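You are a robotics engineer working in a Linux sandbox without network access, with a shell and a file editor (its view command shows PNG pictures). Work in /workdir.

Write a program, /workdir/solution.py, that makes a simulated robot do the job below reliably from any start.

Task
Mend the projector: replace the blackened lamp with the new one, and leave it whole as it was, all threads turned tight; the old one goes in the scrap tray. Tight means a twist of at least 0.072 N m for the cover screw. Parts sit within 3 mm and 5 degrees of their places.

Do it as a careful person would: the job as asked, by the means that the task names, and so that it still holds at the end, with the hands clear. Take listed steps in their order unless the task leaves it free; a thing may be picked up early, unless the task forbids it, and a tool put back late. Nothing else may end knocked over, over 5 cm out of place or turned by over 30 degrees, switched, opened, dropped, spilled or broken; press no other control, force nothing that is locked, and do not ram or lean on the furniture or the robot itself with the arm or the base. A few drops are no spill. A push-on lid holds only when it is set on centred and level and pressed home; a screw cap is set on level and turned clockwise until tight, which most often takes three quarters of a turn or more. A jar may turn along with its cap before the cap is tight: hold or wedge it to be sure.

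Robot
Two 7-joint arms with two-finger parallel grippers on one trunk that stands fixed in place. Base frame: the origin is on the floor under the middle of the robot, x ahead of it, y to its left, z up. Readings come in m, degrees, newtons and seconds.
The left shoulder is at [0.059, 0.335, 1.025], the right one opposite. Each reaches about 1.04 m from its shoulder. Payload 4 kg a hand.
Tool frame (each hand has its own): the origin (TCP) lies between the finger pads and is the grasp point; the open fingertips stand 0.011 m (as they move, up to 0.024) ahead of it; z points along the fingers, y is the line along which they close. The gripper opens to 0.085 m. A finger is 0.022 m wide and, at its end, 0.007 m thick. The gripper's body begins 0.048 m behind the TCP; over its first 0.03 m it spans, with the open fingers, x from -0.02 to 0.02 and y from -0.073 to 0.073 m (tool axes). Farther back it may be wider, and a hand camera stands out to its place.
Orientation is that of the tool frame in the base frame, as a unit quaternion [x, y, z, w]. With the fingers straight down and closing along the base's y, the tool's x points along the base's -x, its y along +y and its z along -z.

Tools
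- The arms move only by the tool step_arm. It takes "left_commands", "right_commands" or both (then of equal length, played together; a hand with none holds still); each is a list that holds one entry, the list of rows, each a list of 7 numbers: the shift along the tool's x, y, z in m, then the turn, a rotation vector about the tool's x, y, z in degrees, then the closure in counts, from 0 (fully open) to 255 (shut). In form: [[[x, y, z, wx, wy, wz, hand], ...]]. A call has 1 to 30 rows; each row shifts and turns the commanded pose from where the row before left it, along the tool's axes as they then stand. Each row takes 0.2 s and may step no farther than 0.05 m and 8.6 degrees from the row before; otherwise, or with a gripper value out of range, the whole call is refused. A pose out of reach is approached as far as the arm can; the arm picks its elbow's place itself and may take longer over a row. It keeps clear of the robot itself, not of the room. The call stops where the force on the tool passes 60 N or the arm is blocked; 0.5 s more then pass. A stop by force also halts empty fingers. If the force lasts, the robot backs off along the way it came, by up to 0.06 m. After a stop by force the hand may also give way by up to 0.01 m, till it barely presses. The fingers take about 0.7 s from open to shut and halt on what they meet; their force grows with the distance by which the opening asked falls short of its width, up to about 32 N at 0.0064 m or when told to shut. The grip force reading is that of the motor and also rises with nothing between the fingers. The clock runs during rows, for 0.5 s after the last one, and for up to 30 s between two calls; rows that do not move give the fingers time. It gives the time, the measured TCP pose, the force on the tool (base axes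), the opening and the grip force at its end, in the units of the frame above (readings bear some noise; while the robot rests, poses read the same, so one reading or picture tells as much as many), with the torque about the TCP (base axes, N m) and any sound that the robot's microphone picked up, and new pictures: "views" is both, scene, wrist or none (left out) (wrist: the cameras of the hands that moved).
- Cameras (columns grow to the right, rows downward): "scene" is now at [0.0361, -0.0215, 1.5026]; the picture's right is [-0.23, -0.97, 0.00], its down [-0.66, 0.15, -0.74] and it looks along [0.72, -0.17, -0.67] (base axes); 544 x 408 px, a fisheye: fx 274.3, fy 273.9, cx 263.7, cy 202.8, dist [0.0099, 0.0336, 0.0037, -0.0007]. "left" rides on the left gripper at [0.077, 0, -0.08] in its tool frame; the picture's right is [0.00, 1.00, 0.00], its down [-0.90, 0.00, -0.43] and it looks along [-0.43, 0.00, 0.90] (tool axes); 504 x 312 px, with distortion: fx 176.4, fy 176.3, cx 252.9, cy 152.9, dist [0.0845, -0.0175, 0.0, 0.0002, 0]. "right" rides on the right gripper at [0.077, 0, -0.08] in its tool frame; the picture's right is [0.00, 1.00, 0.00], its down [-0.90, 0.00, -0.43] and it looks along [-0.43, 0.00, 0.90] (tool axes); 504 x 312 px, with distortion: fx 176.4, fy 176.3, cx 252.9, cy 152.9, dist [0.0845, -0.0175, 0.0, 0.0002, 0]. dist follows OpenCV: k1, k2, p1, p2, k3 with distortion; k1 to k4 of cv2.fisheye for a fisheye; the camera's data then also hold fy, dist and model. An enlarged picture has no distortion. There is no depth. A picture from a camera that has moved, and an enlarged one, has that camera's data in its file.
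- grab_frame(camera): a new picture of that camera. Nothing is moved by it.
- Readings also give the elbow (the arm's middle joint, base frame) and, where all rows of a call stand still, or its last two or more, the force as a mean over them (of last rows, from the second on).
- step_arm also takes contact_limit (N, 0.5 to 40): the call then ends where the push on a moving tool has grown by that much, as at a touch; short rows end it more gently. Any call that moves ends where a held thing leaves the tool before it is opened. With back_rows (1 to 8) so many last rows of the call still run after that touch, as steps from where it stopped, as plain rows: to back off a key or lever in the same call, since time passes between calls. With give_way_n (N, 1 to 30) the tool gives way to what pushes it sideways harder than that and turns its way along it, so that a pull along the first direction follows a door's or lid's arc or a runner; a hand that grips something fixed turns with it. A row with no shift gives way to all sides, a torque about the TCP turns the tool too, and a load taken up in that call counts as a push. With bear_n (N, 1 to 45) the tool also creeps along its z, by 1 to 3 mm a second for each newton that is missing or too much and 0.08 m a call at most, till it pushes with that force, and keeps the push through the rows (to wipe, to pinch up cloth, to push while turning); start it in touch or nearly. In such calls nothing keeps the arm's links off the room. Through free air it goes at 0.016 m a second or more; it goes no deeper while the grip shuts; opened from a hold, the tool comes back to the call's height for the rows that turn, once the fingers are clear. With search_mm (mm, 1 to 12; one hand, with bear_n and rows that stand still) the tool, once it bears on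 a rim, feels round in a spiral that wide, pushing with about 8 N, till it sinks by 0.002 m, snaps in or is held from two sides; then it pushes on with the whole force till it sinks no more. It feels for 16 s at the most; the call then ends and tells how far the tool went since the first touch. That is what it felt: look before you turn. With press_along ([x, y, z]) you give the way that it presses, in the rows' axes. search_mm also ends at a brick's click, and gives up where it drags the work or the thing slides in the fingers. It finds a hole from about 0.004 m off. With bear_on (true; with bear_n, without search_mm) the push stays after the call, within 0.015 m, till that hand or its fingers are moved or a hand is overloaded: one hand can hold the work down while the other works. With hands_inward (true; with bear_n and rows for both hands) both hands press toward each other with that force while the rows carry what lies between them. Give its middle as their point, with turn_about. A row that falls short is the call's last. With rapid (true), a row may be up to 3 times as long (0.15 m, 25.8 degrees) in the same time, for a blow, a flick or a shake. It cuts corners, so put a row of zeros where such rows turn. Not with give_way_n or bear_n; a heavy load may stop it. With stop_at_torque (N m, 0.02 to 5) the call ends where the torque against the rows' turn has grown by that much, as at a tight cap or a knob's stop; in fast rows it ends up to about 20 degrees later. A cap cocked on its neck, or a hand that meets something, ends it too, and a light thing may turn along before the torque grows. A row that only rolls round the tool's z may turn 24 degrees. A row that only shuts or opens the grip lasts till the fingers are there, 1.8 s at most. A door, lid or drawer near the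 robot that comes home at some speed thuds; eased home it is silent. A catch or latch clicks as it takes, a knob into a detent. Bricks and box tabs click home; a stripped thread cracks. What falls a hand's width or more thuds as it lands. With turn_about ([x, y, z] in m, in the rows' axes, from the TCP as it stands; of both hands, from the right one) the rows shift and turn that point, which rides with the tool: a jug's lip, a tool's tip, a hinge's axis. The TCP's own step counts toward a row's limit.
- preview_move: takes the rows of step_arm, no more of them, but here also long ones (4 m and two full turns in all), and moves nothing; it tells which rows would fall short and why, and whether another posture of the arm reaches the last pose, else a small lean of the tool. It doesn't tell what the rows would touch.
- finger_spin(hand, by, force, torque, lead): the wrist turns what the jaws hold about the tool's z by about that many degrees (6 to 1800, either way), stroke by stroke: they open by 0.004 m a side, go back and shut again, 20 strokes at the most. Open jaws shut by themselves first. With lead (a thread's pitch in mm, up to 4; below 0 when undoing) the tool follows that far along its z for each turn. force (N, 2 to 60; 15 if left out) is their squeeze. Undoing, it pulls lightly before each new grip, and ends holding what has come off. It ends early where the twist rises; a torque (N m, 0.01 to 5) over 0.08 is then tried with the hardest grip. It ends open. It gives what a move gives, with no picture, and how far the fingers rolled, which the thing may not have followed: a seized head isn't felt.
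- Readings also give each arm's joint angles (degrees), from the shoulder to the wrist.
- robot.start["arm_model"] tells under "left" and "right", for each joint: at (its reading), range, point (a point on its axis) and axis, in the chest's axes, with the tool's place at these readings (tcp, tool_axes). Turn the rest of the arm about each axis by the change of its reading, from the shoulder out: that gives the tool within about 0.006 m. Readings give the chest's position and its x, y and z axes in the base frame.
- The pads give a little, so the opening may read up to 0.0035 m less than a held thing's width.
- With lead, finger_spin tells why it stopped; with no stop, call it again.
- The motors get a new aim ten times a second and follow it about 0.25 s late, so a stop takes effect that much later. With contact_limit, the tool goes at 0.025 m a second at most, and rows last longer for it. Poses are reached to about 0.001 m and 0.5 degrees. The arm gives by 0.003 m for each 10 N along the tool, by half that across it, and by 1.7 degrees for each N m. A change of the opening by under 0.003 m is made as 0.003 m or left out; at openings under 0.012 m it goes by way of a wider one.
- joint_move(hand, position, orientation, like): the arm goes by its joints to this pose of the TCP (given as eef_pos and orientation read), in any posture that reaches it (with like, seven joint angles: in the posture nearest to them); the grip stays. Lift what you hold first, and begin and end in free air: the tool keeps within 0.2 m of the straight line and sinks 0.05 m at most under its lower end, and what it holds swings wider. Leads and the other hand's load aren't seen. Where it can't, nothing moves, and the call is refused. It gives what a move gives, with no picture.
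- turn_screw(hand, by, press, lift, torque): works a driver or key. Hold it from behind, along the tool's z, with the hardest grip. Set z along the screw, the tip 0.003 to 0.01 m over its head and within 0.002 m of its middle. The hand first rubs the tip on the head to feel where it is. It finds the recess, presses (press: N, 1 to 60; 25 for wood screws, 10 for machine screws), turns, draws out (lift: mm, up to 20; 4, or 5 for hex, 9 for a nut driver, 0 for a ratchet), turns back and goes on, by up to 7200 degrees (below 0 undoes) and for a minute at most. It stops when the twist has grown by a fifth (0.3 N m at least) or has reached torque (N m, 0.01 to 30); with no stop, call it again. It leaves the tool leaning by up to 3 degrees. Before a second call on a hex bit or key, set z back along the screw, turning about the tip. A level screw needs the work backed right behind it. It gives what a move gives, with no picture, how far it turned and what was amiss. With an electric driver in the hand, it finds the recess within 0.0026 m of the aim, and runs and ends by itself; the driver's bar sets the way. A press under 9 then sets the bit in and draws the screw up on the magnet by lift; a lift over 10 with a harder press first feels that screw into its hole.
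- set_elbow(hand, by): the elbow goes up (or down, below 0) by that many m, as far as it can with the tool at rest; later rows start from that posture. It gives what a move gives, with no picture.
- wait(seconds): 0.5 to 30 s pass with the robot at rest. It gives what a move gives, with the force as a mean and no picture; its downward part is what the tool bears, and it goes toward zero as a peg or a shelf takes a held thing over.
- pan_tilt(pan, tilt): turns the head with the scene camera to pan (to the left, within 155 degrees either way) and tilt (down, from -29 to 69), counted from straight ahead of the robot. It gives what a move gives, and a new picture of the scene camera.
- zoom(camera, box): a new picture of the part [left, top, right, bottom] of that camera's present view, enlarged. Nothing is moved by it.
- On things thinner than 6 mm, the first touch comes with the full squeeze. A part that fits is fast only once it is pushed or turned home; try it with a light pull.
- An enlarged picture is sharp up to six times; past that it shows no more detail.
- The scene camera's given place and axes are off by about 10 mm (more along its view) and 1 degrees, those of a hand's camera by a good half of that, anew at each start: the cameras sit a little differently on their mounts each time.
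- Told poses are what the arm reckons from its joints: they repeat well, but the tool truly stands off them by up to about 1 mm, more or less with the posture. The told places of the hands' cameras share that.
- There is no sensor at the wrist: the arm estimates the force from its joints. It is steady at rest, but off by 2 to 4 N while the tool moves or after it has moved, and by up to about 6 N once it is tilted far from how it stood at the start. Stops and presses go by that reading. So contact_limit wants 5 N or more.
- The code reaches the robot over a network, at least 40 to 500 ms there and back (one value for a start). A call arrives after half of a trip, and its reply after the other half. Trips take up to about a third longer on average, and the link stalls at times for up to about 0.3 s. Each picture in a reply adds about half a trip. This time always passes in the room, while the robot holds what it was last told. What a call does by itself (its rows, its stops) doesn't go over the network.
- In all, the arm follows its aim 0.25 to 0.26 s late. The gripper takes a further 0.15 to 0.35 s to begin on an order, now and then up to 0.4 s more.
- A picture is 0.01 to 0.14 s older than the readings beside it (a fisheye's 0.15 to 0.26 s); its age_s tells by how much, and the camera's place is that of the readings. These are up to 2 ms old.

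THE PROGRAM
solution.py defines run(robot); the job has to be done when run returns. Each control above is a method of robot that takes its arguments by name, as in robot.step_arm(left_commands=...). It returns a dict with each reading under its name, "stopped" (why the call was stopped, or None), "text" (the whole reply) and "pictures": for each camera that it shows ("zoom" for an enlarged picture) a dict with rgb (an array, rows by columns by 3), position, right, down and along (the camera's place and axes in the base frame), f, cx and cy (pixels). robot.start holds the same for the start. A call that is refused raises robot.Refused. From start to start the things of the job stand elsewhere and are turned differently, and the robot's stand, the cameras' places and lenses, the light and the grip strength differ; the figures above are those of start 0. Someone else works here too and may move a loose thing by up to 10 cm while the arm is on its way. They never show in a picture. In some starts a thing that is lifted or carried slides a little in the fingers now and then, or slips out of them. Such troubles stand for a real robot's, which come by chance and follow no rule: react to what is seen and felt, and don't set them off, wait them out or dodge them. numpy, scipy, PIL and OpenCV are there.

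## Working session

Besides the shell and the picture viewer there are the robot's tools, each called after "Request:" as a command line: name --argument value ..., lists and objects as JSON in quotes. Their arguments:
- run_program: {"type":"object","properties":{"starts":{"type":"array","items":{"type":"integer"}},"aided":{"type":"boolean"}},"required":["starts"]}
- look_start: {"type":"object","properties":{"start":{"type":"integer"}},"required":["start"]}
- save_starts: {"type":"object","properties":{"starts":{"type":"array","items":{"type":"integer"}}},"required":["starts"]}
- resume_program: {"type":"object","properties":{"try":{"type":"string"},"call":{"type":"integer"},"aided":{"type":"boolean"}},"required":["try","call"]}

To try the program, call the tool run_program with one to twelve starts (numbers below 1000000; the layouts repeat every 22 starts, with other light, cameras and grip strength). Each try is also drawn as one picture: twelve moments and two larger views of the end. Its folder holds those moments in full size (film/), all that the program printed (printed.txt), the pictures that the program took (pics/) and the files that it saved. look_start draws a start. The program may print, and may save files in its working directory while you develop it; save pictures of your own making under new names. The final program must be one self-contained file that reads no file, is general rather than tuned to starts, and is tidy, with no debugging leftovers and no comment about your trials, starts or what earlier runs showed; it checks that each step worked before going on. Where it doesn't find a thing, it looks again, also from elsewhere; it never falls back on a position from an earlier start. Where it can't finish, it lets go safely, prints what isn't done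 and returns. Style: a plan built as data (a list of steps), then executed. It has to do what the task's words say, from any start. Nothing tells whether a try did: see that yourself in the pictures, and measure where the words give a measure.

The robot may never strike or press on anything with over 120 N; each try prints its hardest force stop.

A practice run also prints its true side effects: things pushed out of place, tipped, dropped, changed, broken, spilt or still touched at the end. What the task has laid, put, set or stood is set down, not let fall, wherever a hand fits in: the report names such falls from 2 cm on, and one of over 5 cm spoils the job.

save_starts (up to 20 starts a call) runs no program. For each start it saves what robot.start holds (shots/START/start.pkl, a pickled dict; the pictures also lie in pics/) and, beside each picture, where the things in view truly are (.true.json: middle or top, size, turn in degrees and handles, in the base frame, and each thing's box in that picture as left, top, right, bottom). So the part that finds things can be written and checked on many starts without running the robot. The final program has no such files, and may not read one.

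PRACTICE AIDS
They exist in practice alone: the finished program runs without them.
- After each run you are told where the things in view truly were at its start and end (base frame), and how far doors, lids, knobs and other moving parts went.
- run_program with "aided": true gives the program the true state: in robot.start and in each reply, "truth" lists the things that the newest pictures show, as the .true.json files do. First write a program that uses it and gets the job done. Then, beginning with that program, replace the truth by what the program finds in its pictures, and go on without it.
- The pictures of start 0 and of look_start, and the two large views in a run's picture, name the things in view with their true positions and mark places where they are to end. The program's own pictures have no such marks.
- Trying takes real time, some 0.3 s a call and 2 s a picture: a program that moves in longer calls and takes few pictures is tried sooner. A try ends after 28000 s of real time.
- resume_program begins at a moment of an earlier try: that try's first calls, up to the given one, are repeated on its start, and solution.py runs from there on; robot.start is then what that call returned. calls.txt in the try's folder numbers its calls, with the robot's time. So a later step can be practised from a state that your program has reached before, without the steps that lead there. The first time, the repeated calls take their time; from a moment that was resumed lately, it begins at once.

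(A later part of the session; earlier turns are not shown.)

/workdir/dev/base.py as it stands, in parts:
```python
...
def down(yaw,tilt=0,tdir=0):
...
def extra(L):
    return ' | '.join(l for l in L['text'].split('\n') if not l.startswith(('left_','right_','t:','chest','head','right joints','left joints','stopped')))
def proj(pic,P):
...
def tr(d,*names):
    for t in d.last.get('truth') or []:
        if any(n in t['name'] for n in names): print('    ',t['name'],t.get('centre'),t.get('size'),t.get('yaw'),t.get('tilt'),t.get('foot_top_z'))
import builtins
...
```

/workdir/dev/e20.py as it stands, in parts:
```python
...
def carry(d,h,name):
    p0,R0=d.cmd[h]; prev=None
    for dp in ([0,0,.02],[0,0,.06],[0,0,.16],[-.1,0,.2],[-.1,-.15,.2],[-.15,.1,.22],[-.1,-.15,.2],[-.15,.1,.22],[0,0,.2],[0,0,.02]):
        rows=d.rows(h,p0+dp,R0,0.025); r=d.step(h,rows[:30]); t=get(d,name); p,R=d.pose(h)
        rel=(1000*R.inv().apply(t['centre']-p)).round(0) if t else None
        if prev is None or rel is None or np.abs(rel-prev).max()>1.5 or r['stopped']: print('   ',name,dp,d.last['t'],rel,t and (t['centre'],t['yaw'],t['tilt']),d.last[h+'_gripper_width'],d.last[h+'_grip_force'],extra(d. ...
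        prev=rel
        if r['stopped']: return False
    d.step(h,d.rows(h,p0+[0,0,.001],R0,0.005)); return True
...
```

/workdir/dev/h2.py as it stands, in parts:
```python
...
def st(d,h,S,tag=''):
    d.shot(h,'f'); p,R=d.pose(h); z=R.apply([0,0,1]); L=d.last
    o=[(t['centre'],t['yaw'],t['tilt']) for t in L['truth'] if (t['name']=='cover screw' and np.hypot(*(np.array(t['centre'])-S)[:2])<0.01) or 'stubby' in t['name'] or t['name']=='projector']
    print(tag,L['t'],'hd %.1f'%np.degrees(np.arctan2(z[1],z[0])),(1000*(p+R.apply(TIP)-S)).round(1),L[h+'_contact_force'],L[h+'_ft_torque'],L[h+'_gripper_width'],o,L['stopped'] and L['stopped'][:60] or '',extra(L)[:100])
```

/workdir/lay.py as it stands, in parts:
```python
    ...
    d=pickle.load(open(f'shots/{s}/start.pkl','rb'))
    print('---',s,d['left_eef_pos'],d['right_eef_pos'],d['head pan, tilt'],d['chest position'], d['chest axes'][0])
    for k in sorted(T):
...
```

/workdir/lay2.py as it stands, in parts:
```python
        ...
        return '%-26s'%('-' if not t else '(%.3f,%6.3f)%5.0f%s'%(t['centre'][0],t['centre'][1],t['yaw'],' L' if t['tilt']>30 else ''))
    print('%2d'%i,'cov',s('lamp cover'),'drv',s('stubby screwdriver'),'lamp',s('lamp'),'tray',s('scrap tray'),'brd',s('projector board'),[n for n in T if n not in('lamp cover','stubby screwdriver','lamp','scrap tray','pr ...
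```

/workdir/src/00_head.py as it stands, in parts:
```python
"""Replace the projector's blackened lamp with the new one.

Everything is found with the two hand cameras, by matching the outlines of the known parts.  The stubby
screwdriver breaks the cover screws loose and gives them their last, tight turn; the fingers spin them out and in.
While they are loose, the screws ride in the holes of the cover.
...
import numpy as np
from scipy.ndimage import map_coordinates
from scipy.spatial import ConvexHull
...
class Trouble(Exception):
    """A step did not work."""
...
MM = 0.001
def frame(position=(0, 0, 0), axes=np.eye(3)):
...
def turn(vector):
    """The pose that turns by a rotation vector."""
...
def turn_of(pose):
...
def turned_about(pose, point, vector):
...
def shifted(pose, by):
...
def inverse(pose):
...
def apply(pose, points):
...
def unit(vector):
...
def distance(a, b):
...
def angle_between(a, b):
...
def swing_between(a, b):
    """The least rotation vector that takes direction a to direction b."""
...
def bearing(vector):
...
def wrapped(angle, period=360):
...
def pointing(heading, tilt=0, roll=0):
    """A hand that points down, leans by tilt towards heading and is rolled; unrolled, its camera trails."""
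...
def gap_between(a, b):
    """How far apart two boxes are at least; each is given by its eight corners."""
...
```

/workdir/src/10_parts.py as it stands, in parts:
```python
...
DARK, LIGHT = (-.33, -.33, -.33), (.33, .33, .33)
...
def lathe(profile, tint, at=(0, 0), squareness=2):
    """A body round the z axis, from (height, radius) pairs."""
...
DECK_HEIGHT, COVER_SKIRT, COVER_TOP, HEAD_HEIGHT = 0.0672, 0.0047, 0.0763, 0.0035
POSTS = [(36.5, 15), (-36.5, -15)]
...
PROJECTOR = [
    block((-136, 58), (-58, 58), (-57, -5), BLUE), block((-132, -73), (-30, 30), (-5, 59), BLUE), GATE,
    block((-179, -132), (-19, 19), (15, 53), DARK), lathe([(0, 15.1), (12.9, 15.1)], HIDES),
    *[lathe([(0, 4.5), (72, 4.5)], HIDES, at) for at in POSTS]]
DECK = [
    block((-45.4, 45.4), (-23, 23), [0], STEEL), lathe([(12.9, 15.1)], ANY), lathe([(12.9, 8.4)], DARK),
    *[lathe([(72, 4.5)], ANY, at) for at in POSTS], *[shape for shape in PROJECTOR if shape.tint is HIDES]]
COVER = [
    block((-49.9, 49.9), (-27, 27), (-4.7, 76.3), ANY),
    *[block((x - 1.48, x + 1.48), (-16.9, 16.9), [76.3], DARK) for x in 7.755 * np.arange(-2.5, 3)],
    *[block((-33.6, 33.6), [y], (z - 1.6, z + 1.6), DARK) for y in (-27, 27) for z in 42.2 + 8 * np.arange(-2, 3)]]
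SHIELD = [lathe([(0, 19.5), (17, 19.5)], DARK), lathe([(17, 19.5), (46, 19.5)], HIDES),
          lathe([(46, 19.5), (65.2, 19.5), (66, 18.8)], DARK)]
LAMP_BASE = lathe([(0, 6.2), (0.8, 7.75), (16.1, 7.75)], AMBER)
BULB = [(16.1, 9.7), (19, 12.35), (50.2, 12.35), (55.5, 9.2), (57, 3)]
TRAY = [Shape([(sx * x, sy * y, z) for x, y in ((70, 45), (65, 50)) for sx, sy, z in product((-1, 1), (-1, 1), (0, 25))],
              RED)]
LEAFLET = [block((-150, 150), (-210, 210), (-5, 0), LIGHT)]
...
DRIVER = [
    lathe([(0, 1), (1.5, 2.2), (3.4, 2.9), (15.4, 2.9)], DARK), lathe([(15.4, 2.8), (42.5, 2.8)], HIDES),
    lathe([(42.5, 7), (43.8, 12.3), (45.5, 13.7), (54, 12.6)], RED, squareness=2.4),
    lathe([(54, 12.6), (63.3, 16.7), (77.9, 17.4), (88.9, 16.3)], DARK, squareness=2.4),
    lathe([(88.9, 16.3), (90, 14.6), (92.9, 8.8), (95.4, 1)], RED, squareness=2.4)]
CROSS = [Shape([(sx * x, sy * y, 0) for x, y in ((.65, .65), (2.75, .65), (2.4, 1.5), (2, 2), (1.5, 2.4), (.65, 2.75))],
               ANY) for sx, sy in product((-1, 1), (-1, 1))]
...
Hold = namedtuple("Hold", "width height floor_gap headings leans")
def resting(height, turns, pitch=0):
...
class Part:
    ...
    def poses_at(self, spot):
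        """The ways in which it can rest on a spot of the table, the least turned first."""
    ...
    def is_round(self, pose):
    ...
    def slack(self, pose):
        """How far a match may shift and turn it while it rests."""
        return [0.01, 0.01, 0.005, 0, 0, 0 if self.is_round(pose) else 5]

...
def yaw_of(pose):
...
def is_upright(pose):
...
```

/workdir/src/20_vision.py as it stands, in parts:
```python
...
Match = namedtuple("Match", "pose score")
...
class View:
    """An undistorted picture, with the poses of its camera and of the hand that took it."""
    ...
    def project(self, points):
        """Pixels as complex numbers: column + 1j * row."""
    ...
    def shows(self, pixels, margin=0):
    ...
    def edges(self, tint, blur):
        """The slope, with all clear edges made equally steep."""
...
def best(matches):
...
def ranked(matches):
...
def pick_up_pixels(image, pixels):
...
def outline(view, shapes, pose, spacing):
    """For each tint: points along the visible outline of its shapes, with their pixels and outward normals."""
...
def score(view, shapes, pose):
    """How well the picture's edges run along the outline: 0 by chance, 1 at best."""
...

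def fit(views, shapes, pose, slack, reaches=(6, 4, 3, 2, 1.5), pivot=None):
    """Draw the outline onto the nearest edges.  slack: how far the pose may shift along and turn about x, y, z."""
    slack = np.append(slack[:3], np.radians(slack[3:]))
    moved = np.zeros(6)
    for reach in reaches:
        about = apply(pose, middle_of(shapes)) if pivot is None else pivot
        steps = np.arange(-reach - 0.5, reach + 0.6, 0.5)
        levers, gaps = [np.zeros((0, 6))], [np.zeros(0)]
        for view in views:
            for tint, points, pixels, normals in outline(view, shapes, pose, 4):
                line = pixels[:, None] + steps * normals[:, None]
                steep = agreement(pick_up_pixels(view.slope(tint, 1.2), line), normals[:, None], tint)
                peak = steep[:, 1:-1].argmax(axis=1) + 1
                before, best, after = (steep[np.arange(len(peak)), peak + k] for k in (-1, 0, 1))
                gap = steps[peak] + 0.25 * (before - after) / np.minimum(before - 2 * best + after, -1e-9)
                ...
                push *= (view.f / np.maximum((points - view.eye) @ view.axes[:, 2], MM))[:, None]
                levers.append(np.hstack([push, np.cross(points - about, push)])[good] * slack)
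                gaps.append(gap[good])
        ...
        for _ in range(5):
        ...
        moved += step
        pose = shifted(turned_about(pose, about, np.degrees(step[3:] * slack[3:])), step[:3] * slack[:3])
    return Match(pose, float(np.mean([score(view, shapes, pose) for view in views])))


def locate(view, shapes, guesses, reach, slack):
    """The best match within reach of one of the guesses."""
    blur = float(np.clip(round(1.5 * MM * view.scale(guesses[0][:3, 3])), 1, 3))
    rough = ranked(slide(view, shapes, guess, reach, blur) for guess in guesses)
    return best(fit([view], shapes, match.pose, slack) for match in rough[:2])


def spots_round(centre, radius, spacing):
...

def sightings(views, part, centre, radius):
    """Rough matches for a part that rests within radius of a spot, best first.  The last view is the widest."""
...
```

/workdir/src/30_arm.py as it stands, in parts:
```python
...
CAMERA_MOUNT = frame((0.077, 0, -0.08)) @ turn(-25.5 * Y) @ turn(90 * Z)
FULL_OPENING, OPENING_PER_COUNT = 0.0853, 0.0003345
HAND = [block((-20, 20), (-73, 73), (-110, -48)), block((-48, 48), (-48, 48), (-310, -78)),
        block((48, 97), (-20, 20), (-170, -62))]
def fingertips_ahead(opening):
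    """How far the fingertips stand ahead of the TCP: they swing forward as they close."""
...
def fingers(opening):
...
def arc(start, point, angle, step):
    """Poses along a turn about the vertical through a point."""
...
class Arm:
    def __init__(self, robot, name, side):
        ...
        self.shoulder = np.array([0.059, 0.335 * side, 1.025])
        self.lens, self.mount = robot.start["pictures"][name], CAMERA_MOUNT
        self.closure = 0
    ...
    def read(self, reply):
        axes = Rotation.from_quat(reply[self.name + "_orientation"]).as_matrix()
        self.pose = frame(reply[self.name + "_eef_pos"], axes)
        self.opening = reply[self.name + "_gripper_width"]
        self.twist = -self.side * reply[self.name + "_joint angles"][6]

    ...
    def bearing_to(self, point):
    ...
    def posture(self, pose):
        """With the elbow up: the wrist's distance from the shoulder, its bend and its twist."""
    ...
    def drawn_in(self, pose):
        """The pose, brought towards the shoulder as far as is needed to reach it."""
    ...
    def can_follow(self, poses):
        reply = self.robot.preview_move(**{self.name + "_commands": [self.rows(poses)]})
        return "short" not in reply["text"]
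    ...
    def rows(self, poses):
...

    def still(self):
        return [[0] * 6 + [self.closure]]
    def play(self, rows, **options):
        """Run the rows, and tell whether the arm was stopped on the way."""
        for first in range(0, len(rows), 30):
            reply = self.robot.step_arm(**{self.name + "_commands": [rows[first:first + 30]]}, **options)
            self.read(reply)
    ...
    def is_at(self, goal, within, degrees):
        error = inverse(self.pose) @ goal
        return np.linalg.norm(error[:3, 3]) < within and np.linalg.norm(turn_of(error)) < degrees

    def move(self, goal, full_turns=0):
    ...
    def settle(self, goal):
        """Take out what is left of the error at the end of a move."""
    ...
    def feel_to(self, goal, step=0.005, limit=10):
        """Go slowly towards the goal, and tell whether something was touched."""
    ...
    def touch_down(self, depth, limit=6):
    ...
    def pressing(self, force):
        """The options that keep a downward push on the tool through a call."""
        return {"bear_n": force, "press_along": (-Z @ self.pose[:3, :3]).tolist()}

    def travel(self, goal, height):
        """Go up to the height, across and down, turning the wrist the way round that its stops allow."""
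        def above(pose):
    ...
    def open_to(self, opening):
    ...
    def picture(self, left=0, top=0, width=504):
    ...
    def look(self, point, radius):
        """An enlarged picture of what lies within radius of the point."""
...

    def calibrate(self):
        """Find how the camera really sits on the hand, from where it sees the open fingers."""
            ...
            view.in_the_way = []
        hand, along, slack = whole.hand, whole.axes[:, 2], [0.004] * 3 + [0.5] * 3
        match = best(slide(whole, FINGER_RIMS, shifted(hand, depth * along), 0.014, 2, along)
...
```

```bash
cd /workdir && python3 - <<'E'
s=open('src/20_vision.py').read()
s=s.replace('''def fit(views, shapes, pose, slack, reaches=(6, 4, 3, 2, 1.5), pivot=None):
    """Draw the outline onto the nearest edges.  slack: how far the pose may shift along and turn about x, y, z."""
    slack = np.append(slack[:3], np.radians(slack[3:]))
''','''def fit(views, shapes, pose, slack, reaches=(6, 4, 3, 2, 1.5), pivot=None):
    """Draw the outline onto the nearest edges, looking for them less far in each round."""
''')
s=s.replace("np.cross(points - about, push)])[good] * slack)","np.cross(points - about, push)])[good] @ slack)")
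s=s.replace("        pose = shifted(turned_about(pose, about, np.degrees(step[3:] * slack[3:])), step[:3] * slack[:3])","        shift, spin = np.split(slack @ step, 2)\n        pose = shifted(turned_about(pose, about, np.degrees(spin)), shift)")
s=s.replace("match.pose, slack) for match in rough[:2])","match.pose, slack(match.pose)) for match in rough[:3])")
s=s.replace('one of the guesses."""','one of the guesses; slack gives a pose\'s freedom."""')
open('src/20_vision.py','w').write(s)
s=open('src/00_head.py').read()
s=s.replace("from scipy.ndimage","from scipy.linalg import block_diag\nfrom scipy.ndimage")
s+='''

def freedom(shifts, turns, axes=np.eye(3)):
    """How far a pose may be off: in millimetres along each axis, and in degrees about it."""
    return block_diag(axes * shifts * MM, axes * np.radians(turns))


def is_near(pose, other, within, degrees):
    error = inverse(pose) @ other
    return np.linalg.norm(error[:3, 3]) < within and np.linalg.norm(turn_of(error)) < degrees
'''
open('src/00_head.py','w').write(s)
s=open('src/10_parts.py').read()
s=s.replace("return [0.01, 0.01, 0.005, 0, 0, 0 if self.is_round(pose) else 5]","return freedom((10, 10, 4), (0, 0, 0 if self.is_round(pose) else 5))")
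open('src/10_parts.py','w').write(s)
s=open('src/30_arm.py').read()
s=s.replace("[0.004] * 3 + [0.5] * 3","freedom((4, 4, 4), (0.5, 0.5, 0.5))")
s=s.replace('''        error = inverse(self.pose) @ goal
        return np.linalg.norm(error[:3, 3]) < within and np.linalg.norm(turn_of(error)) < degrees
''','''        return is_near(self.pose, goal, within, degrees)
''')
open('src/30_arm.py','w').write(s)
E
cat > src/40_bench.py <<'E'


# ---------------------------------------------------------------------------------------------------- the bench

FAIR_MATCH, CLEAR_MATCH = 0.45, 0.62
HOVER = 0.085  # a grip begins and ends this far over its place
SPARE_OPENING, PAD_DEPTH, ROOMY = 0.016, 0.012, 0.02
ALL_ROUND, HALF_ROUND = range(0, 360, 15), range(-90, 90, 10)
UPRIGHT_LEANS = (0, 5, -5, 10, -10, 15, -15, 20, -20, 25, -25)

Option = namedtuple("Option", "cost arm pose")


def cheapest(options, trouble):
    option = min(options, key=lambda option: option.cost, default=Option(np.inf, None, None))
    if option.cost == np.inf:
        raise Trouble(trouble)
    return option


def clearance(boxes, obstacles):
    """The least gap between two sets of boxes, up to ROOMY."""
    apart = np.maximum(boxes.min(axis=1)[:, None] - obstacles.max(axis=1), obstacles.min(axis=1) - boxes.max(axis=1)[:, None])
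    return min([ROOMY] + [gap_between(boxes[i], obstacles[k]) for i, k in np.argwhere(apart.max(axis=2) < ROOMY)])


def grasps(part):
    """The poses of a hand that holds the part where it rests, each with a cost."""
    hold, pose = part.hold, part.pose
    if is_upright(pose):
        headings, leans = yaw_of(pose) + np.array(ALL_ROUND if part.is_round(pose) else (0, 180)), UPRIGHT_LEANS
    else:
        headings, leans = bearing(pose[:3, 2]) + np.array(hold.headings), hold.leans
    floor = min(apply(pose, shape.points)[:, 2].min() for shape in part.shapes) + hold.floor_gap
    for (rank, lean), heading in product(enumerate(leans), headings):
        hand = pointing(heading, lean, 180)
        along = hand[:3, 2]
        tips = apply(pose, hold.height * Z) + PAD_DEPTH * along
        tips += along * max(floor + 0.011 * abs(hand[2, 0]) - tips[2], 0) / along[2]
        yield 0.4 * rank, shifted(hand, tips - fingertips_ahead(hold.width) * along)


class Bench:
    """Keeps track of where the things are, looks for them and carries them about."""

    def __init__(self, robot):
        self.arms = [Arm(robot, "left", 1), Arm(robot, "right", -1)]
        self.table = 0.75  # a usual height, till the projector has been seen
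        standing = [resting(0.004, [0])]
        standing_or_lying = standing + [resting(0.014, range(0, 360, 20), 90)]
        lamp_hold = Hold(0.0247, 0.036, 0.003, (180, 0), (45, 40, 50, 35, 30, 25, 20, 10, 0))
        self.projector = Part("projector", PROJECTOR, [resting(DECK_HEIGHT, ALL_ROUND)])
        self.leaflet = Part("leaflet", LEAFLET, [resting(0.137, ALL_ROUND, -60)])
        self.tray = Part("scrap tray", TRAY, [resting(0, HALF_ROUND)])
        self.driver = Part("screwdriver", DRIVER, [resting(0.0155, ALL_ROUND, 83.5)],
                           Hold(0.035, 0.0735, 0.0065, (180,), (15, 10, 20, 5, 25, 0)))
        self.new_lamp = Part("new lamp", [LAMP_BASE, lathe(BULB, LIGHT)], standing_or_lying, lamp_hold)
        self.old_lamp = Part("blackened lamp", [LAMP_BASE, lathe(BULB, DARK)], standing_or_lying, lamp_hold)
        self.shield = Part("heat shield", SHIELD, standing, Hold(0.039, 0.056, 0.003, (), ()))
        self.cover = Part("cover", COVER, [resting(0.009, HALF_ROUND)], Hold(0.054, 0.054, 0.003, (), ()))
        self.parts = [self.projector, self.leaflet, self.tray, self.driver, self.new_lamp, self.old_lamp, self.shield,
                      self.cover]
        self.fitted = [self.old_lamp, self.shield, self.cover]

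    # Going about.

    def rest(self, arm):
        arm.travel(shifted(pointing(35 * arm.side, 10), (0.46, 0.44 * arm.side, self.table + 0.35)), self.table + 0.25)

    def go(self, arm, pose):
        for other in self.arms:
            if other is not arm and other.pose[1, 3] * other.side < 0.42 or other is not arm and other.pose[0, 3] > 0.48:
                self.rest(other)
        arm.travel(pose, self.table + 0.25)

    def obstacles(self, *but):
        return np.array([box for part in self.parts if part.pose is not None and part not in but
                         for box in part.boxes(part.pose)])

    def effort(self, arm, pose, opening, obstacles, rise=HOVER):
        """What it costs to bring the hand down to the pose: infinity where that is out of reach or too tight."""
        strain = arm.strain(pose) + arm.strain(shifted(pose, rise * Z))
        if strain == np.inf:
            return np.inf
        boxes = apply(pose, [shape.box for shape in HAND + fingers(opening)])
        gap = clearance(boxes, obstacles)
        return strain + 3 * (1 - gap / ROOMY) if gap > 0.003 and boxes[..., 2].min() > self.table else np.inf

    # Finding things.

    def note(self, part, pose):
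        part.pose = pose
        if part is self.projector:
            self.table = pose[2, 3] - DECK_HEIGHT
            for inner in self.fitted:
                inner.pose = pose

    def add_what_hides(self, view, arm, part):
        own = self.fitted if part is self.projector else []
        view.in_the_way = view.in_the_way[:1] + [(other.shapes, other.pose) for other in self.parts
                                                 if other.pose is not None and other not in [part, *own]]
        if arm.held not in (None, part):
            view.in_the_way.append((arm.held.shapes, view.hand @ arm.grip))

    def examine(self, arm, part, guess):
        """Match the part in an enlarged picture of where it is thought to be."""
        marks, middle, radius = part.shapes, apply(guess, part.middle), part.radius
        if part is self.projector:
            marks = DECK + [shape for inner in self.fitted for shape in inner.shapes]
            middle, radius = apply(guess, 0.04 * Z), 0.06
        view = arm.look(middle, radius + 0.012)
        self.add_what_hides(view, arm, part)
        guesses = [turned_about(guess, middle, angle * Z) for angle in ([0] if part.is_round(guess) else [0, -7, 7])]
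        if len(part.stances) > 1:
            guesses += part.poses_at([*middle[:2], self.table])
        return locate(view, marks, guesses, 0.02, part.slack)

    def find(self, arm, part, views, centre, radius):
        for view in views:
            self.add_what_hides(view, arm, part)
        found = best([])
        for rough in sightings(views, part, np.array([*centre[:2], self.table]), radius)[:3]:
            if found.score < CLEAR_MATCH and rough.score > 0.25:
                found = best([found, self.examine(arm, part, rough.pose)])
        if found.score > FAIR_MATCH:
            self.note(part, found.pose)
        return found.score > FAIR_MATCH

    def lookouts(self, arm):
        """Poses from which the arm's camera overlooks the table: first from the front, then from above."""
        side, height = arm.side, self.table + 0.35
        poses = [shifted(pointing(10 * side, 20), (0.47, 0.22 * side, height))]
        for heading in (-25 * side, 5 * side, 35 * side):
            poses.append(shifted(pointing(heading, 30, 180), apply(turn(heading * Z), 0.62 * X) + [*arm.shoulder[:2], height]))
        return poses

    def search(self, *parts):
        """Look for the parts from one lookout after the other."""
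        missing, tour = list(parts), [(rank > 0, arm, pose) for arm in self.arms for rank, pose in enumerate(self.lookouts(arm))]
        for arm in self.arms:
            if arm.held:
                tour = [stop for stop in tour if stop[1] is arm]
        while tour and any(part is not self.leaflet for part in missing):
            centre = 0.65 * X if self.projector.pose is None else self.projector.centre
            tour.sort(key=lambda stop: 0.4 * stop[0] + distance(stop[2][:2, 3], centre[:2]))
            _, arm, pose = tour.pop(0)
            self.go(arm, pose)
            views = [arm.picture(left, top, 300) for top, left in product((0, 126), (0, 204))] + [arm.picture()]
            for part in list(missing):
                if part is self.projector and self.find(arm, part, views[-1:], centre, 0.7):
                    missing.remove(part)
                elif self.projector not in missing and self.find(arm, part, views, self.projector.centre, 0.5):
                    missing.remove(part)
        if any(part is not self.leaflet for part in missing):
            raise Trouble("found no " + " and no ".join(part.name for part in missing))

    def confirm(self, arm, part):
        """Make sure of where the part is: someone may have moved it."""
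        match = self.examine(arm, part, part.pose)
        if match.score > CLEAR_MATCH:
            self.note(part, match.pose)
        elif not self.find(arm, part, [arm.picture()], part.centre, 0.14):
            if match.score > FAIR_MATCH:
                self.note(part, match.pose)
            else:
                self.search(part)

    def approach(self, thing, plan, lookout):
        """Go and look at the thing from the lookout for the planned option; plan anew if it is elsewhere."""
        for _ in range(4):
            option, expected = plan(), thing.pose
            self.go(option.arm, lookout(option))
            looked_from = option.arm.pose
            self.confirm(option.arm, thing)
            if is_near(expected, thing.pose, 0.012, 10) and option.arm.is_at(looked_from, 0.01, 3):
                return option.arm, thing.pose @ inverse(expected) @ option.pose
        raise Trouble(f"the {thing.name} is not where it was seen")

    def free_spots(self, part):
        """Places near the projector where the table or the board is bare and has room for the part, best first."""
        cell, centre = 0.005, np.array([*self.projector.centre[:2], self.table])
        spots = spots_round(centre, 0.5, cell)
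        room, merit = np.zeros(spots.shape[:2]), np.zeros(spots.shape[:2])
        others = [other for other in self.parts if other.pose is not None and other not in [part, self.leaflet]]
        for arm in self.arms:
            reach = np.linalg.norm((spots - arm.shoulder)[..., :2], axis=2)
            if distance(arm.shoulder[:2], (part.centre if part.pose is not None else arm.pose[:3, 3])[:2]) > 0.87 or any(
                    other.held for other in self.arms if other is not arm):
                continue
            self.go(arm, self.lookouts(arm)[0])
            view = arm.picture()
            pixels, image = view.project(spots), cv2.GaussianBlur(view.rgb, (0, 0), 1)
            colours = np.log(0.02 + np.dstack([pick_up_pixels(image[..., channel], pixels) for channel in range(3)]))
            for thing in (self.projector, self.driver):
                if thing.pose is None:
                    continue
                away = np.linalg.norm((spots - thing.centre)[..., :2], axis=2) - thing.radius
                ring = view.shows(pixels, 3) & (away > 0) & (away < thing.radius)
                if ring.any():
                    difference = colours - np.median(colours[ring], axis=0)
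                    bare = view.shows(pixels, 3) & (np.ptp(difference, axis=2) < 0.16) & (abs(difference[..., 1]) < 0.35)
                    room = np.maximum(room, cell * cv2.distanceTransform(np.uint8(bare), cv2.DIST_L2, 5))
            merit += (reach > 0.42) & (reach < 0.7)
        apart = np.min([np.linalg.norm((spots - other.centre)[..., :2], axis=2) - other.radius for other in others], axis=0)
        needed = part.radius + 0.005 if part is self.cover else 0.045
        merit = np.where((merit > 0) & (np.minimum(room, apart) > needed), np.minimum(room, needed + 0.03)
                         + 0.5 * np.minimum(apart, 0.14) - 0.1 * np.linalg.norm(spots - centre, axis=2), -np.inf)
        found = []
        while len(found) < 12 and merit.max() > -np.inf:
            found.append(spots.reshape(-1, 3)[merit.argmax()])
            merit[np.linalg.norm(spots - found[-1], axis=2) < 0.06] = -np.inf
        return found

    # Carrying things.  A place is a pose of the part, relative to an anchor, or in the base frame without one.

    def choose_place(self, arm, part, grip, anchor, places):
        base, obstacles = np.eye(4) if anchor is None else anchor.pose, self.obstacles(part, self.tray)
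        options = [Option(self.effort(arm, base @ place @ inverse(grip), part.hold.width + SPARE_OPENING, obstacles)
                          + rank / len(places), arm, base @ place) for rank, place in enumerate(places)]
        return min(options, key=lambda option: option.cost, default=Option(np.inf, arm, None))

    def choose_grasp(self, part, anchor, places):
        obstacles, opening = self.obstacles(part), part.hold.width + SPARE_OPENING
        options, whole = [Option(cost + self.effort(arm, pose, opening, obstacles), arm, pose)
                          for cost, pose in grasps(part) for arm in self.arms], []
        for option in sorted(options, key=lambda option: option.cost):
            if option.cost >= min([np.inf] + [other.cost for other in whole]) or len(whole) > 20:
                break
            onward = self.choose_place(option.arm, part, inverse(option.pose) @ part.pose, anchor, places).cost
            if onward < np.inf:
                whole.append(option._replace(cost=option.cost + onward))
        return cheapest(whole, f"no hand can take the {part.name} to its place")

    def take(self, part, anchor, places):
        """Pick the part up, with a grip that suits one of the places, and return the arm."""
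        for arm in self.arms:
            if arm.held is part:
                return arm
            arm.open_to(FULL_OPENING)
        arm, grasp = self.approach(self.projector if part in self.fitted else part,
                                   lambda: self.choose_grasp(part, anchor, places),
                                   lambda option: shifted(option.pose, HOVER * Z))
        arm.open_to(part.hold.width + SPARE_OPENING)
        arm.move(shifted(grasp, 0.05 * Z))
        if arm.feel_to(shifted(grasp, 0.004 * Z)):
            raise Trouble(f"something is in the way of the fingers at the {part.name}")
        arm.settle(grasp)
        arm.open_to(0)
        if not -0.005 < arm.opening - part.hold.width < 0.004:
            raise Trouble(f"the fingers did not get the {part.name}")
        arm.held, arm.grip = part, inverse(grasp) @ part.pose
        if arm.feel_to(shifted(arm.pose, 0.025 * Z), 0.003, 14):
            arm.feel_to(grasp)
            arm.held = None
            raise Trouble(f"the {part.name} is still held fast")
        self.fitted = [inner for inner in self.fitted if inner is not part]
        part.origin = part.pose
        part.pose = None
        arm.move(shifted(grasp, HOVER * Z))
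        return arm

    def check_grip(self, arm):
        """Measure how the part sits in the fingers: it may have slid or swung between them."""
        part, pads = arm.held, (fingertips_ahead(arm.opening) - PAD_DEPTH) * Z
        view = arm.look(apply(arm.pose @ arm.grip, part.middle), part.radius)
        slack = freedom((2, 0.3, 2), (0.3, 3, 0.3), view.hand[:3, :3])
        guesses = [view.hand @ shifted(turned_about(arm.grip, pads, swing * Y), (across, 0, along))
                   for swing, across, along in product(range(-16, 17, 4), (-0.003, 0, 0.003), (0, 0.004, 0.008))]
        rough = ranked(Match(guess, score(view, part.shapes, guess)) for guess in guesses)
        match = best(fit([view], part.shapes, pose, slack, (10, 6, 4, 3, 2, 1.5))
                     for pose in [view.hand @ arm.grip] + [match.pose for match in rough[:3]])
        if match.score > FAIR_MATCH:
            arm.grip = inverse(view.hand) @ match.pose

    def put(self, arm, anchor, places):
        """Set the held part down on the best of the places, let go and look whether it is there."""
        part = arm.held

        def plan():
            return cheapest([self.choose_place(arm, part, arm.grip, anchor, places)], f"no place for the {part.name}")

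        def hand_at(place, lift):
            return shifted(place @ inverse(arm.grip), lift * Z)

        def beside(option):
            hand = hand_at(option.pose, HOVER + 0.01)
            return arm.drawn_in(shifted(hand, -1.2 * part.hold.width * unit(hand[:3, 0] * [1, 1, 0])))

        if anchor is None:
            place = plan().pose
            self.go(arm, hand_at(place, HOVER))
        else:
            place = self.approach(anchor, plan, beside)[1]
        self.check_grip(arm)
        arm.move(hand_at(place, HOVER))
        if not arm.feel_to(hand_at(place, 0.022)):
            arm.settle(hand_at(place, 0.018))
            arm.touch_down(0.028)
        if anchor is self.projector:
            self.push_home(arm, hand_at(place, 0))
        elif abs(arm.pose[2, 3] - hand_at(place, 0)[2, 3]) > 0.009:
            raise Trouble(f"the {part.name} does not rest on the table")
        part.pose, arm.held = arm.pose @ arm.grip, None
        arm.open_to(part.hold.width + SPARE_OPENING)
        arm.feel_to(shifted(arm.pose, 0.04 * Z))
        arm.move(hand_at(place, HOVER))
        arm.open_to(FULL_OPENING)
        if anchor is self.projector:
            self.fitted.append(part)
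            self.confirm(arm, self.projector)
        else:
            part.pose = shifted(place, (part.pose - place)[2, 3] * Z)
            self.confirm(arm, part)

    def push_home(self, arm, home):
        """Feel the held part into its seat, if it stands on the rim, and press it down."""
        if 0.002 < arm.pose[2, 3] - home[2, 3] < 0.018:
            arm.play(arm.still() * 3, search_mm=4, **arm.pressing(10))
        else:
            arm.play(arm.still() * 4, **arm.pressing(10))
        if arm.pose[2, 3] - home[2, 3] > 0.002:
            raise Trouble(f"the {arm.held.name} does not go into its seat")

    def carry(self, part, anchor, places):
        self.put(self.take(part, anchor, places), anchor, places)
E
cat > src/50_job.py <<'E'


# ---------------------------------------------------------------------------------------------------- the job

LOOSEN, TIGHTEN = 1, -1  # the way a screw turns, seen from above
BIT_OFFSET = -9  # from a screw's slots to the heading of a hand whose driver fits them
ENOUGH_TURN = 24  # with the driver: this frees a tight screw, and takes a snug one well past the twist asked for
STROKE = 270


class Screw:
    def __init__(self, post):
        self.hole = np.array([*np.multiply(post, MM), COVER_TOP])  # in the projector's frame
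        self.slots = None  # their bearing in that frame, when last seen
        self.driven = 0  # how far the driver has turned it since the fingers last did
        self.seated = None  # how far its head is felt over the cover when it is screwed in


class Job(Bench):
    def __init__(self, robot):
        super().__init__(robot)
        self.screws = [Screw(post) for post in POSTS]
        self.driver_home = None

    def hole_of(self, screw):
        return apply(self.projector.pose, screw.hole)

    # The steps of the plan.

    def get_ready(self):
        for arm in self.arms:
            self.rest(arm)
            arm.calibrate()

    def survey(self):
        self.search(self.projector, self.leaflet, self.tray, self.driver, self.new_lamp)

    def set_aside(self, name):
        part = getattr(self, name)
        yaw = yaw_of(self.projector.pose)
        self.carry(part, None, [frame(spot) @ turn((yaw + extra) * Z) @ part.stances[0].pose
                                for spot in self.free_spots(part) for extra in (0, 30, -30, 60, -60)])

    def scrap_old_lamp(self):
        self.carry(self.old_lamp, self.tray, [frame((x, 0, 0.004)) @ turn(yaw * Z)
                                              for x in (0, 0.025, -0.025) for yaw in ALL_ROUND])

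    def fit_lamp(self):
        lamp, seats = self.new_lamp, [turn(yaw * Z) for yaw in ALL_ROUND]
        for _ in range(3):
            if lamp.pose is None or is_upright(lamp.pose) and self.can_carry(lamp, self.projector, seats):
                return self.carry(lamp, self.projector, seats)
            self.bring_nearer(lamp)
        raise Trouble("the new lamp cannot be stood up within reach")

    def refit(self, name):
        self.carry(getattr(self, name), self.projector, [np.eye(4)])

    def drive_screws(self, way):
        """Turn both screws with the driver, till their slots are seen to have gone round far enough."""
        for attempt in range(5):
            self.put_driver_back()
            for screw in self.screws:
                if way * screw.driven < ENOUGH_TURN:
                    before, screw.slots = screw.slots, self.slots_of(screw)
                    if before is not None:
                        screw.driven += way * (wrapped(way * (screw.slots - before) - 30, 90) + 30)
            to_do = [screw for screw in self.screws if way * screw.driven < ENOUGH_TURN]
            if not to_do:
                return
            if attempt == 4:
                raise Trouble("the driver does not turn the screws")
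            arm = self.take(self.driver, None, [self.driver.pose])
            if self.driver_home is None:
                self.driver_home = self.driver.origin
            for screw in to_do:
                self.drive(arm, screw, way, attempt)

    def undo_screw(self, number):
        screw = self.screws[number]
        for strokes in (7, 4, 4):
            if self.spin(screw, LOOSEN, [STROKE] * strokes) > 0.002:
                return
        raise Trouble("the screw does not come up")

    def run_screw_in(self, number):
        """Spin the screw in, till it is down and the fingers slip on it."""
        screw = self.screws[number]
        for strokes in (8, 4, 4):
            if self.spin(screw, TIGHTEN, [STROKE] * strokes) < 0.0013:
                before = self.slots_of(screw)
                self.spin(screw, TIGHTEN, [225])
                if abs(wrapped(self.slots_of(screw) - before, 90)) < 12:
                    return
        raise Trouble("the screw does not go down")

    def withdraw(self):
        for arm in self.arms:
            self.rest(arm)

    # The lamp.

    def can_carry(self, part, anchor, places):
        try:
            return bool(self.choose_grasp(part, anchor, places))
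        except Trouble:
            return False

    def bring_nearer(self, lamp):
        """Stand the lamp on a free spot; if no grip allows that, lay it there so that the next grip will."""
        spots = self.free_spots(lamp)
        standing, lying = (stance.pose for stance in lamp.stances)
        places = [frame(spot) @ turn(yaw * Z) @ standing for spot in spots for yaw in range(0, 360, 30)]
        if not self.can_carry(lamp, None, places):
            arm = min(self.arms, key=lambda arm: distance(arm.shoulder, lamp.centre))
            places = [frame(spot) @ turn((arm.bearing_to(spot) + 180 + extra) * Z) @ shifted(lying, -0.03 * X)
                      for spot in spots for extra in (0, 20, -20)]
        self.carry(lamp, None, places)

    # The screws.

    def slots_of(self, screw):
        """Look straight down into the screw's head, and return the bearing of its slots."""
        def plan():
            eye, obstacles, options = self.hole_of(screw) + 0.155 * Z, self.obstacles(), []
            for arm, heading in product(self.arms, ALL_ROUND):
                hand = pointing(heading, 10, 180)
                hand = shifted(hand, eye - apply(hand, arm.mount[:3, 3]))
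                way = distance(arm.pose[:3, 3], eye) * 4 + abs(arm.posture(hand)[2] - arm.twist) / 180
                options.append(Option(self.effort(arm, hand, FULL_OPENING, obstacles, 0) + way, arm, hand))
            return cheapest(options, "no hand can look at the screw")

        arm = self.approach(self.projector, plan, lambda option: option.pose)[0]
        head = self.projector.pose @ frame(screw.hole + HEAD_HEIGHT * Z)
        match = locate(arm.look(head[:3, 3], 0.01), CROSS, [head @ turn(angle * Z) for angle in range(0, 90, 6)],
                       0.002, lambda pose: freedom((1, 1, 0), (0, 0, 4)))
        if match.score < 0.3:
            raise Trouble("the slots of the screw cannot be made out")
        return yaw_of(inverse(head) @ match.pose)

    def spin(self, screw, way, strokes):
        """Turn the screw with the fingertips, and return how far its head then stands over its seat."""
        def plan():
            hole, options = self.hole_of(screw), []
            for arm, tilt in product(self.arms, range(12)):
                hand = pointing(arm.bearing_to(hole), tilt, 180)
                hand = shifted(hand, hole - fingertips_ahead(0) * hand[:3, 2])
                options.append(Option(arm.strain(hand) + arm.strain(shifted(hand, 0.012 * Z)) + 5 * tilt, arm, hand))
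            return cheapest(options, "no hand reaches the screw")

        def feel(pose):
            """The height at which the shut fingertips touch something near the pose."""
            arm.open_to(0)
            arm.move(shifted(pose, 0.013 * Z))
            if not arm.touch_down(0.018):
                raise Trouble("the cover is not where it was seen")
            height = arm.pose[2, 3]
            arm.move(shifted(pose, 0.013 * Z))
            return height

        for arm in self.arms:
            arm.open_to(FULL_OPENING)
        arm, hand = self.approach(self.projector, plan, lambda option: option.arm.drawn_in(shifted(option.pose, 0.035 * Z)))
        top = feel(shifted(hand, 0.021 * unit(apply(self.projector.pose, COVER_TOP * Z) - self.hole_of(screw))))
        arm.move(shifted(hand, 0.013 * Z))
        if screw.seated is None:
            screw.seated = feel(hand) - top
        screw.slots, screw.driven = None, 0
        arm.open_to(0.019)
        arm.play(arm.rolls(way * STROKE / 2))
        lean = np.hypot(*hand[:2, 2])
        grasp = shifted(hand, (top - hand[2, 3] + 0.0009 + 0.009 * lean) * Z) @ turn(way * STROKE / 2 * Z)
        arm.feel_to(shifted(grasp, MM * Z), 0.002)
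        arm.settle(grasp)
        for angle in strokes:
            arm.open_to(0)
            if arm.opening < 0.003:
                raise Trouble("the fingers missed the screw")
            arm.play(arm.rolls(-way * angle))
            arm.open_to(0.019)
            arm.play(arm.rolls(way * angle))
        arm.move(shifted(grasp, 0.012 * Z))
        arm.play(arm.rolls(-way * STROKE / 2))
        height = feel(hand) - top - screw.seated
        arm.move(arm.drawn_in(shifted(hand, 0.035 * Z)))
        arm.open_to(FULL_OPENING)
        return height

    def drive(self, arm, screw, way, attempt):
        """Set the upright driver into the screw, and swing the hand round it."""
        def stood(lift, heading):
            hand = pointing(heading, 68)
            hand = turn(swing_between(hand[:3, :3] @ arm.grip[:3, 2], Z)) @ hand
            return shifted(hand, self.hole_of(screw) + (HEAD_HEIGHT + lift) * Z - apply(hand, arm.grip[:3, 3]))

        def entry():
            return arm.bearing_to(self.hole_of(screw)) - 60 * arm.side

        self.approach(self.projector, lambda: Option(0, arm, stood(0.03, entry())), lambda option: option.pose)
        hole, aligned = self.hole_of(screw), yaw_of(self.projector.pose) + screw.slots + BIT_OFFSET - way * 4
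        for stroke, quarter in product((55, 42, 30), (0, 1, -1)):
            middle = entry() + 25 * arm.side
            start = middle + wrapped(aligned + way * stroke / 2 - middle, 90) - way * stroke / 2 + 90 * quarter * arm.side
            there = arc(arm.pose, hole, start - entry(), 20)
            ends = [entry() - start, entry() - start - way * stroke]
            if all(-35 < -arm.side * end < 125 for end in ends) and arm.can_follow(there + arc(stood(0, start), hole, way * (stroke + 3), 15)):
                break
        else:
            raise Trouble("the arm cannot swing the driver round the screw")
        arm.play(arm.rows(arc(arm.pose, hole, start - entry(), 6)))
        try:
            arm.move(stood(0.018, start))
            self.confirm(arm, self.projector)
            self.check_grip(arm)
            arm.move(stood(0.008, start))
            arm.settle(stood(0.004, start))
            arm.touch_down(0.01, 5)
            tip = apply(arm.pose, arm.grip[:3, 3])
            arm.play(arm.still() * 2 + arm.rows(arc(arm.pose, tip, way * stroke, 2.5)), **arm.pressing(6))
            arm.play(arm.rows(arc(arm.pose, tip, -way * 5, 2.5)))
        finally:
            arm.feel_to(shifted(arm.pose, 0.012 * Z), 0.002, 30)
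            arm.move(shifted(arm.pose, 0.02 * Z))
            arm.play(arm.rows(arc(arm.pose, hole, wrapped(entry() - bearing(arm.pose[:3, 2])), 6)))

    def put_driver_back(self):
        for arm in self.arms:
            if arm.held is self.driver:
                self.put(arm, None, [self.driver_home])
                self.driver_home = None
E
cat > src/60_plan.py <<'E'


# ---------------------------------------------------------------------------------------------------- the plan

Step = namedtuple("Step", "task action arguments")

PLAN = [
    Step("set up the hand cameras", Job.get_ready, ()),
    Step("find the projector, the scrap tray, the screwdriver and the new lamp", Job.survey, ()),
    Step("break the cover screws loose", Job.drive_screws, (LOOSEN,)),
    Step("undo the first screw", Job.undo_screw, (0,)),
    Step("undo the second screw", Job.undo_screw, (1,)),
    Step("take the cover off", Job.set_aside, ("cover",)),
    Step("take the heat shield off", Job.set_aside, ("shield",)),
    Step("put the blackened lamp in the scrap tray", Job.scrap_old_lamp, ()),
    Step("fit the new lamp", Job.fit_lamp, ()),
    Step("put the heat shield back", Job.refit, ("shield",)),
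    Step("put the cover back", Job.refit, ("cover",)),
    Step("run the first screw in", Job.run_screw_in, (0,)),
    Step("run the second screw in", Job.run_screw_in, (1,)),
    Step("tighten the cover screws", Job.drive_screws, (TIGHTEN,)),
    Step("take the hands clear", Job.withdraw, ()),
]


def run(robot):
    job = Job(robot)
    for number, step in enumerate(PLAN):
        try:
            step.action(job, *step.arguments)
        except (Trouble, robot.Refused) as trouble:
            print(f"Could not {step.task}: {trouble}.")
            return
    print("The projector is mended.")
E
python3 - <<'E'
s=open('/workdir/src/30_arm.py').read()
s=s.replace('''    def still(self):''','''    def rolls(self, angle):
        return [[0, 0, 0, 0, 0, np.sign(angle) * 22.5, self.closure]] * round(abs(angle) / 22.5)

    def still(self):''')
open('/workdir/src/30_arm.py','w').write(s)
E
cat > dev/hooks.py <<'E'


# ======== DEV HOOKS
import builtins, time, os, traceback
from PIL import Image
np.set_printoptions(precision=4,suppress=True,linewidth=200)
T0=time.time(); STATE={'t':0,'truth':{},'n':0,'calls':0,'last':{}}
def log(*a):
    with open('log.txt','a') as f: builtins.print('%5.0f c%d'%(STATE['t'],STATE['calls']),*a,file=f)
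def print(*a): builtins.print(*a); log(*a)
class Proxy:
    def __init__(s,r): s.r=r; s.start=r.start; s.Refused=r.Refused
    def __getattr__(s,n):
        f=getattr(s.r,n)
        def g(**k):
            r=f(**k); STATE['calls']+=1; STATE['t']=r.get('t',STATE['t'])
            if 't' in r and 'left_eef_pos' in r: STATE['last']=r
            if r.get('truth'):
                STATE['truth']={}
                for t in r['truth']:
                    if 'centre' in t: STATE['truth'].setdefault(t['name'],[]).append(t)
            if n=='step_arm':
                h='left' if 'left_commands' in k else 'right'
                ex=' | '.join(l for l in r['text'].split('\n') if not l.startswith(('left_','right_','t:','chest','head','right joints','left joints','stopped')))
                o={a:b for a,b in k.items() if 'commands' not in a and a!='press_along'}
                if VERBOSE or r['stopped'] or ex.strip() or 'bear_n' in k:
                    log('   ',h,len(k[h+'_commands'][0]),o,r[h+'_eef_pos'],'F',r[h+'_contact_force'],'w',r[h+'_gripper_width'],'g',r[h+'_grip_force'],'j',[round(a) for a in r[h+'_joint angles']],(r['stopped'] or '')[:70],ex[:200])
            if n=='preview_move': log('    preview',r['text'][:120])
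            if n=='zoom': STATE['pic']=r['pictures']['zoom']
            return r
        return g
VERBOSE=False
TN={'projector':('projector',(-.0595,0,.0028)),'new lamp':('lamp',(0,0,.0285)),'blackened lamp':('blackened lamp',(0,0,.0285)),'scrap tray':('scrap tray',(0,0,.0125)),'screwdriver':('stubby screwdriver',(0,0,.0477)),'heat shield':('heat shield',(0,0,.033)),'cover':('lamp cover',(0,0,.0358))}
def versus(part,pose):
    if pose is None or part.name not in TN: return ''
    n,c=TN[part.name]; t=STATE['truth'].get(n)
    if not t: return 'no truth'
    t=t[0]; return 'err %s yaw %.1f/%s tilt %.1f/%s'%(((apply(pose,c)-t['centre'])*1000).round(1),wrapped(yaw_of(pose)),t['yaw'],angle_between(pose[:3,2],Z),t['tilt'])
def keep(view,shapes,pose,tag):
    im=view.raw.copy(); STATE['n']+=1
    if pose is not None:
        for t,_,px,n in outline(view,shapes,pose,5):
            for u in px:
                if abs(u)<3000: cv2.circle(im,(int(round(u.real)),int(round(u.imag))),0,(0,255,0),-1)
    n='v%03d_%s'%(STATE['n'],tag.replace(' ','')); Image.fromarray(im).save(n+'.jpg',quality=90)
    import pickle; pickle.dump(dict(pic=view.pic,hand=view.hand,camera=view.camera,pose=pose,truth=STATE['truth']),open(n+'.pkl','wb')); return n[:4]
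_vi=View.__init__
def vi(s,p,h,m): _vi(s,p,h,m); s.raw=p['rgb']; s.pic=p; STATE['view']=s
View.__init__=vi
_loc=locate
def locate(view,shapes,*a):
    m=_loc(view,shapes,*a); STATE['loc']=(view,shapes,m); return m
_fit=fit
def fit(views,*a,**k):
    m=_fit(views,*a,**k); STATE.setdefault('fits',[]).append(m.score); return m
def wrap(cls,name,after=None,before=None):
    f=getattr(cls,name)
    def g(s,*a,**k):
        if before: before(s,*a)
        r=f(s,*a,**k)
        if after: after(s,r,*a)
        return r
    setattr(cls,name,g)
def a_ex(s,m,arm,part,guess):
    v,sh,_=STATE['loc']; log('  examine',arm.name,part.name,keep(v,sh,m.pose,part.name),'score %.2f'%m.score,m.pose[:3,3],'d %.2f'%distance(v.eye,m.pose[:3,3]),versus(part,m.pose))
wrap(Bench,'examine',a_ex)
def b_cg(s,arm): STATE['grip']=arm.grip; STATE['fits']=[]
def a_cg(s,r,arm):
    v=STATE['view']; D=inverse(STATE['grip'])@arm.grip; p=arm.held
    log('  grip',p.name,keep(v,p.shapes,v.hand@arm.grip,'grip'),'scores',np.round(STATE['fits'],2),'origin moved',((arm.grip-STATE['grip'])[:3,3]*1000).round(1),'turn',turn_of(arm.grip@inverse(STATE['grip'])).round(1),'w',arm.opening,'new',versus(p,v.hand@arm.grip),'old',versus(p,v.hand@STATE['grip']))
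wrap(Bench,'check_grip',a_cg,b_cg)
wrap(Arm,'calibrate',lambda s,r:log('  mount',s.name,((inverse(CAMERA_MOUNT)@s.mount)[:3,3]*1000).round(1),turn_of(inverse(CAMERA_MOUNT)@s.mount).round(2),'%.2f'%STATE['fits'][-1]))
_si=sightings
def sightings(views,part,*a):
    t=time.time(); r=_si(views,part,*a); log('  sightings',part.name,'%.1fs'%(time.time()-t),keep(views[-1],part.shapes,r[0].pose if r else None,'wide'),[(round(m.score,2),apply(m.pose,part.middle).round(3).tolist()) for m in r[:3]]); return r
def hand(arm,p): return '%s %s tilt %.0f posture %s'%(arm.name,p[:3,3],angle_between(p[:3,2],-Z),np.round(arm.posture(p),3))
wrap(Bench,'choose_grasp',lambda s,o,part,*a:log('  grasp',part.name,'cost %.1f'%o.cost,hand(o.arm,o.pose)))
wrap(Bench,'take',lambda s,arm,part,*a:log('  taken',part.name,'w',arm.opening,'g',STATE['last'][arm.name+'_grip_force'],'j',STATE['last'][arm.name+'_joint angles']))
wrap(Bench,'free_spots',lambda s,r,part:log('  spots',keep(STATE['view'],[],None,'spots'),[p[:2].round(2).tolist() for p in r]))
wrap(Bench,'push_home',lambda s,r,arm,home:log('  home',((arm.pose-home)[:3,3]*1000).round(1)),lambda s,arm,home:log('  touched',((arm.pose-home)[:3,3]*1000).round(1),hand(arm,home)))
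def tscrew(job,screw):
    h=job.hole_of(screw); return [(t['yaw'],t['tilt'],t['foot_top_z'][1],((np.array(t['centre'])-h)[:2]*1000).round(1).tolist()) for t in STATE['truth'].get('cover screw',[]) if distance(t['centre'][:2],h[:2])<.02]
def a_sl(s,r,screw):
    v,sh,m=STATE['loc']; log('  slots',s.screws.index(screw),keep(v,sh,m.pose,'slots'),'score %.2f'%m.score,'bearing %.1f'%((r+yaw_of(s.projector.pose))%90),'off',((m.pose[:2,3]-s.hole_of(screw)[:2])*1000).round(1),'true',[t[0]%90 for t in tscrew(s,screw)],tscrew(s,screw))
wrap(Job,'slots_of',a_sl)
wrap(Job,'spin',lambda s,r,screw,way,st:log('  spin',s.screws.index(screw),way,len(st),'height %.1f seated %.1f'%(r*1000,screw.seated*1000)))
_run=run
def run(robot):
    global PLAN
    def mk(st):
        def act(job,*a):
            STATE['job']=job; log('STEP',st.task,'real %.0f'%(time.time()-T0))
            try: getattr(job,st.action.__name__)(*a)
            except Trouble as e: log('TROUBLE',e,[f.name for f in traceback.extract_tb(e.__traceback__)][1:]); raise
        return st._replace(action=act)
    PLAN=[mk(s) for i,s in enumerate(PLAN) if KEEP(i)]
    try: _run(Proxy(robot))
    except Exception: log(traceback.format_exc()); raise
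    log('END real %.0f'%(time.time()-T0))
KEEP=lambda i:True
E
cat > build.sh <<'E'
#!/bin/bash
# ./build.sh final | ./build.sh dev ['extra python']
cd /workdir; cat src/*.py > solution.py
if [ "$1" = dev ]; then cat dev/hooks.py >> solution.py; echo -e "$2" >> solution.py; fi
python3 -m py_compile solution.py && wc -l solution.py
E
chmod +x build.sh; ./build.sh dev 'KEEP=lambda i:i<2'; python3 -m pyflakes solution.py 2>/dev/null | head
```

```text
1335 solution.py
```

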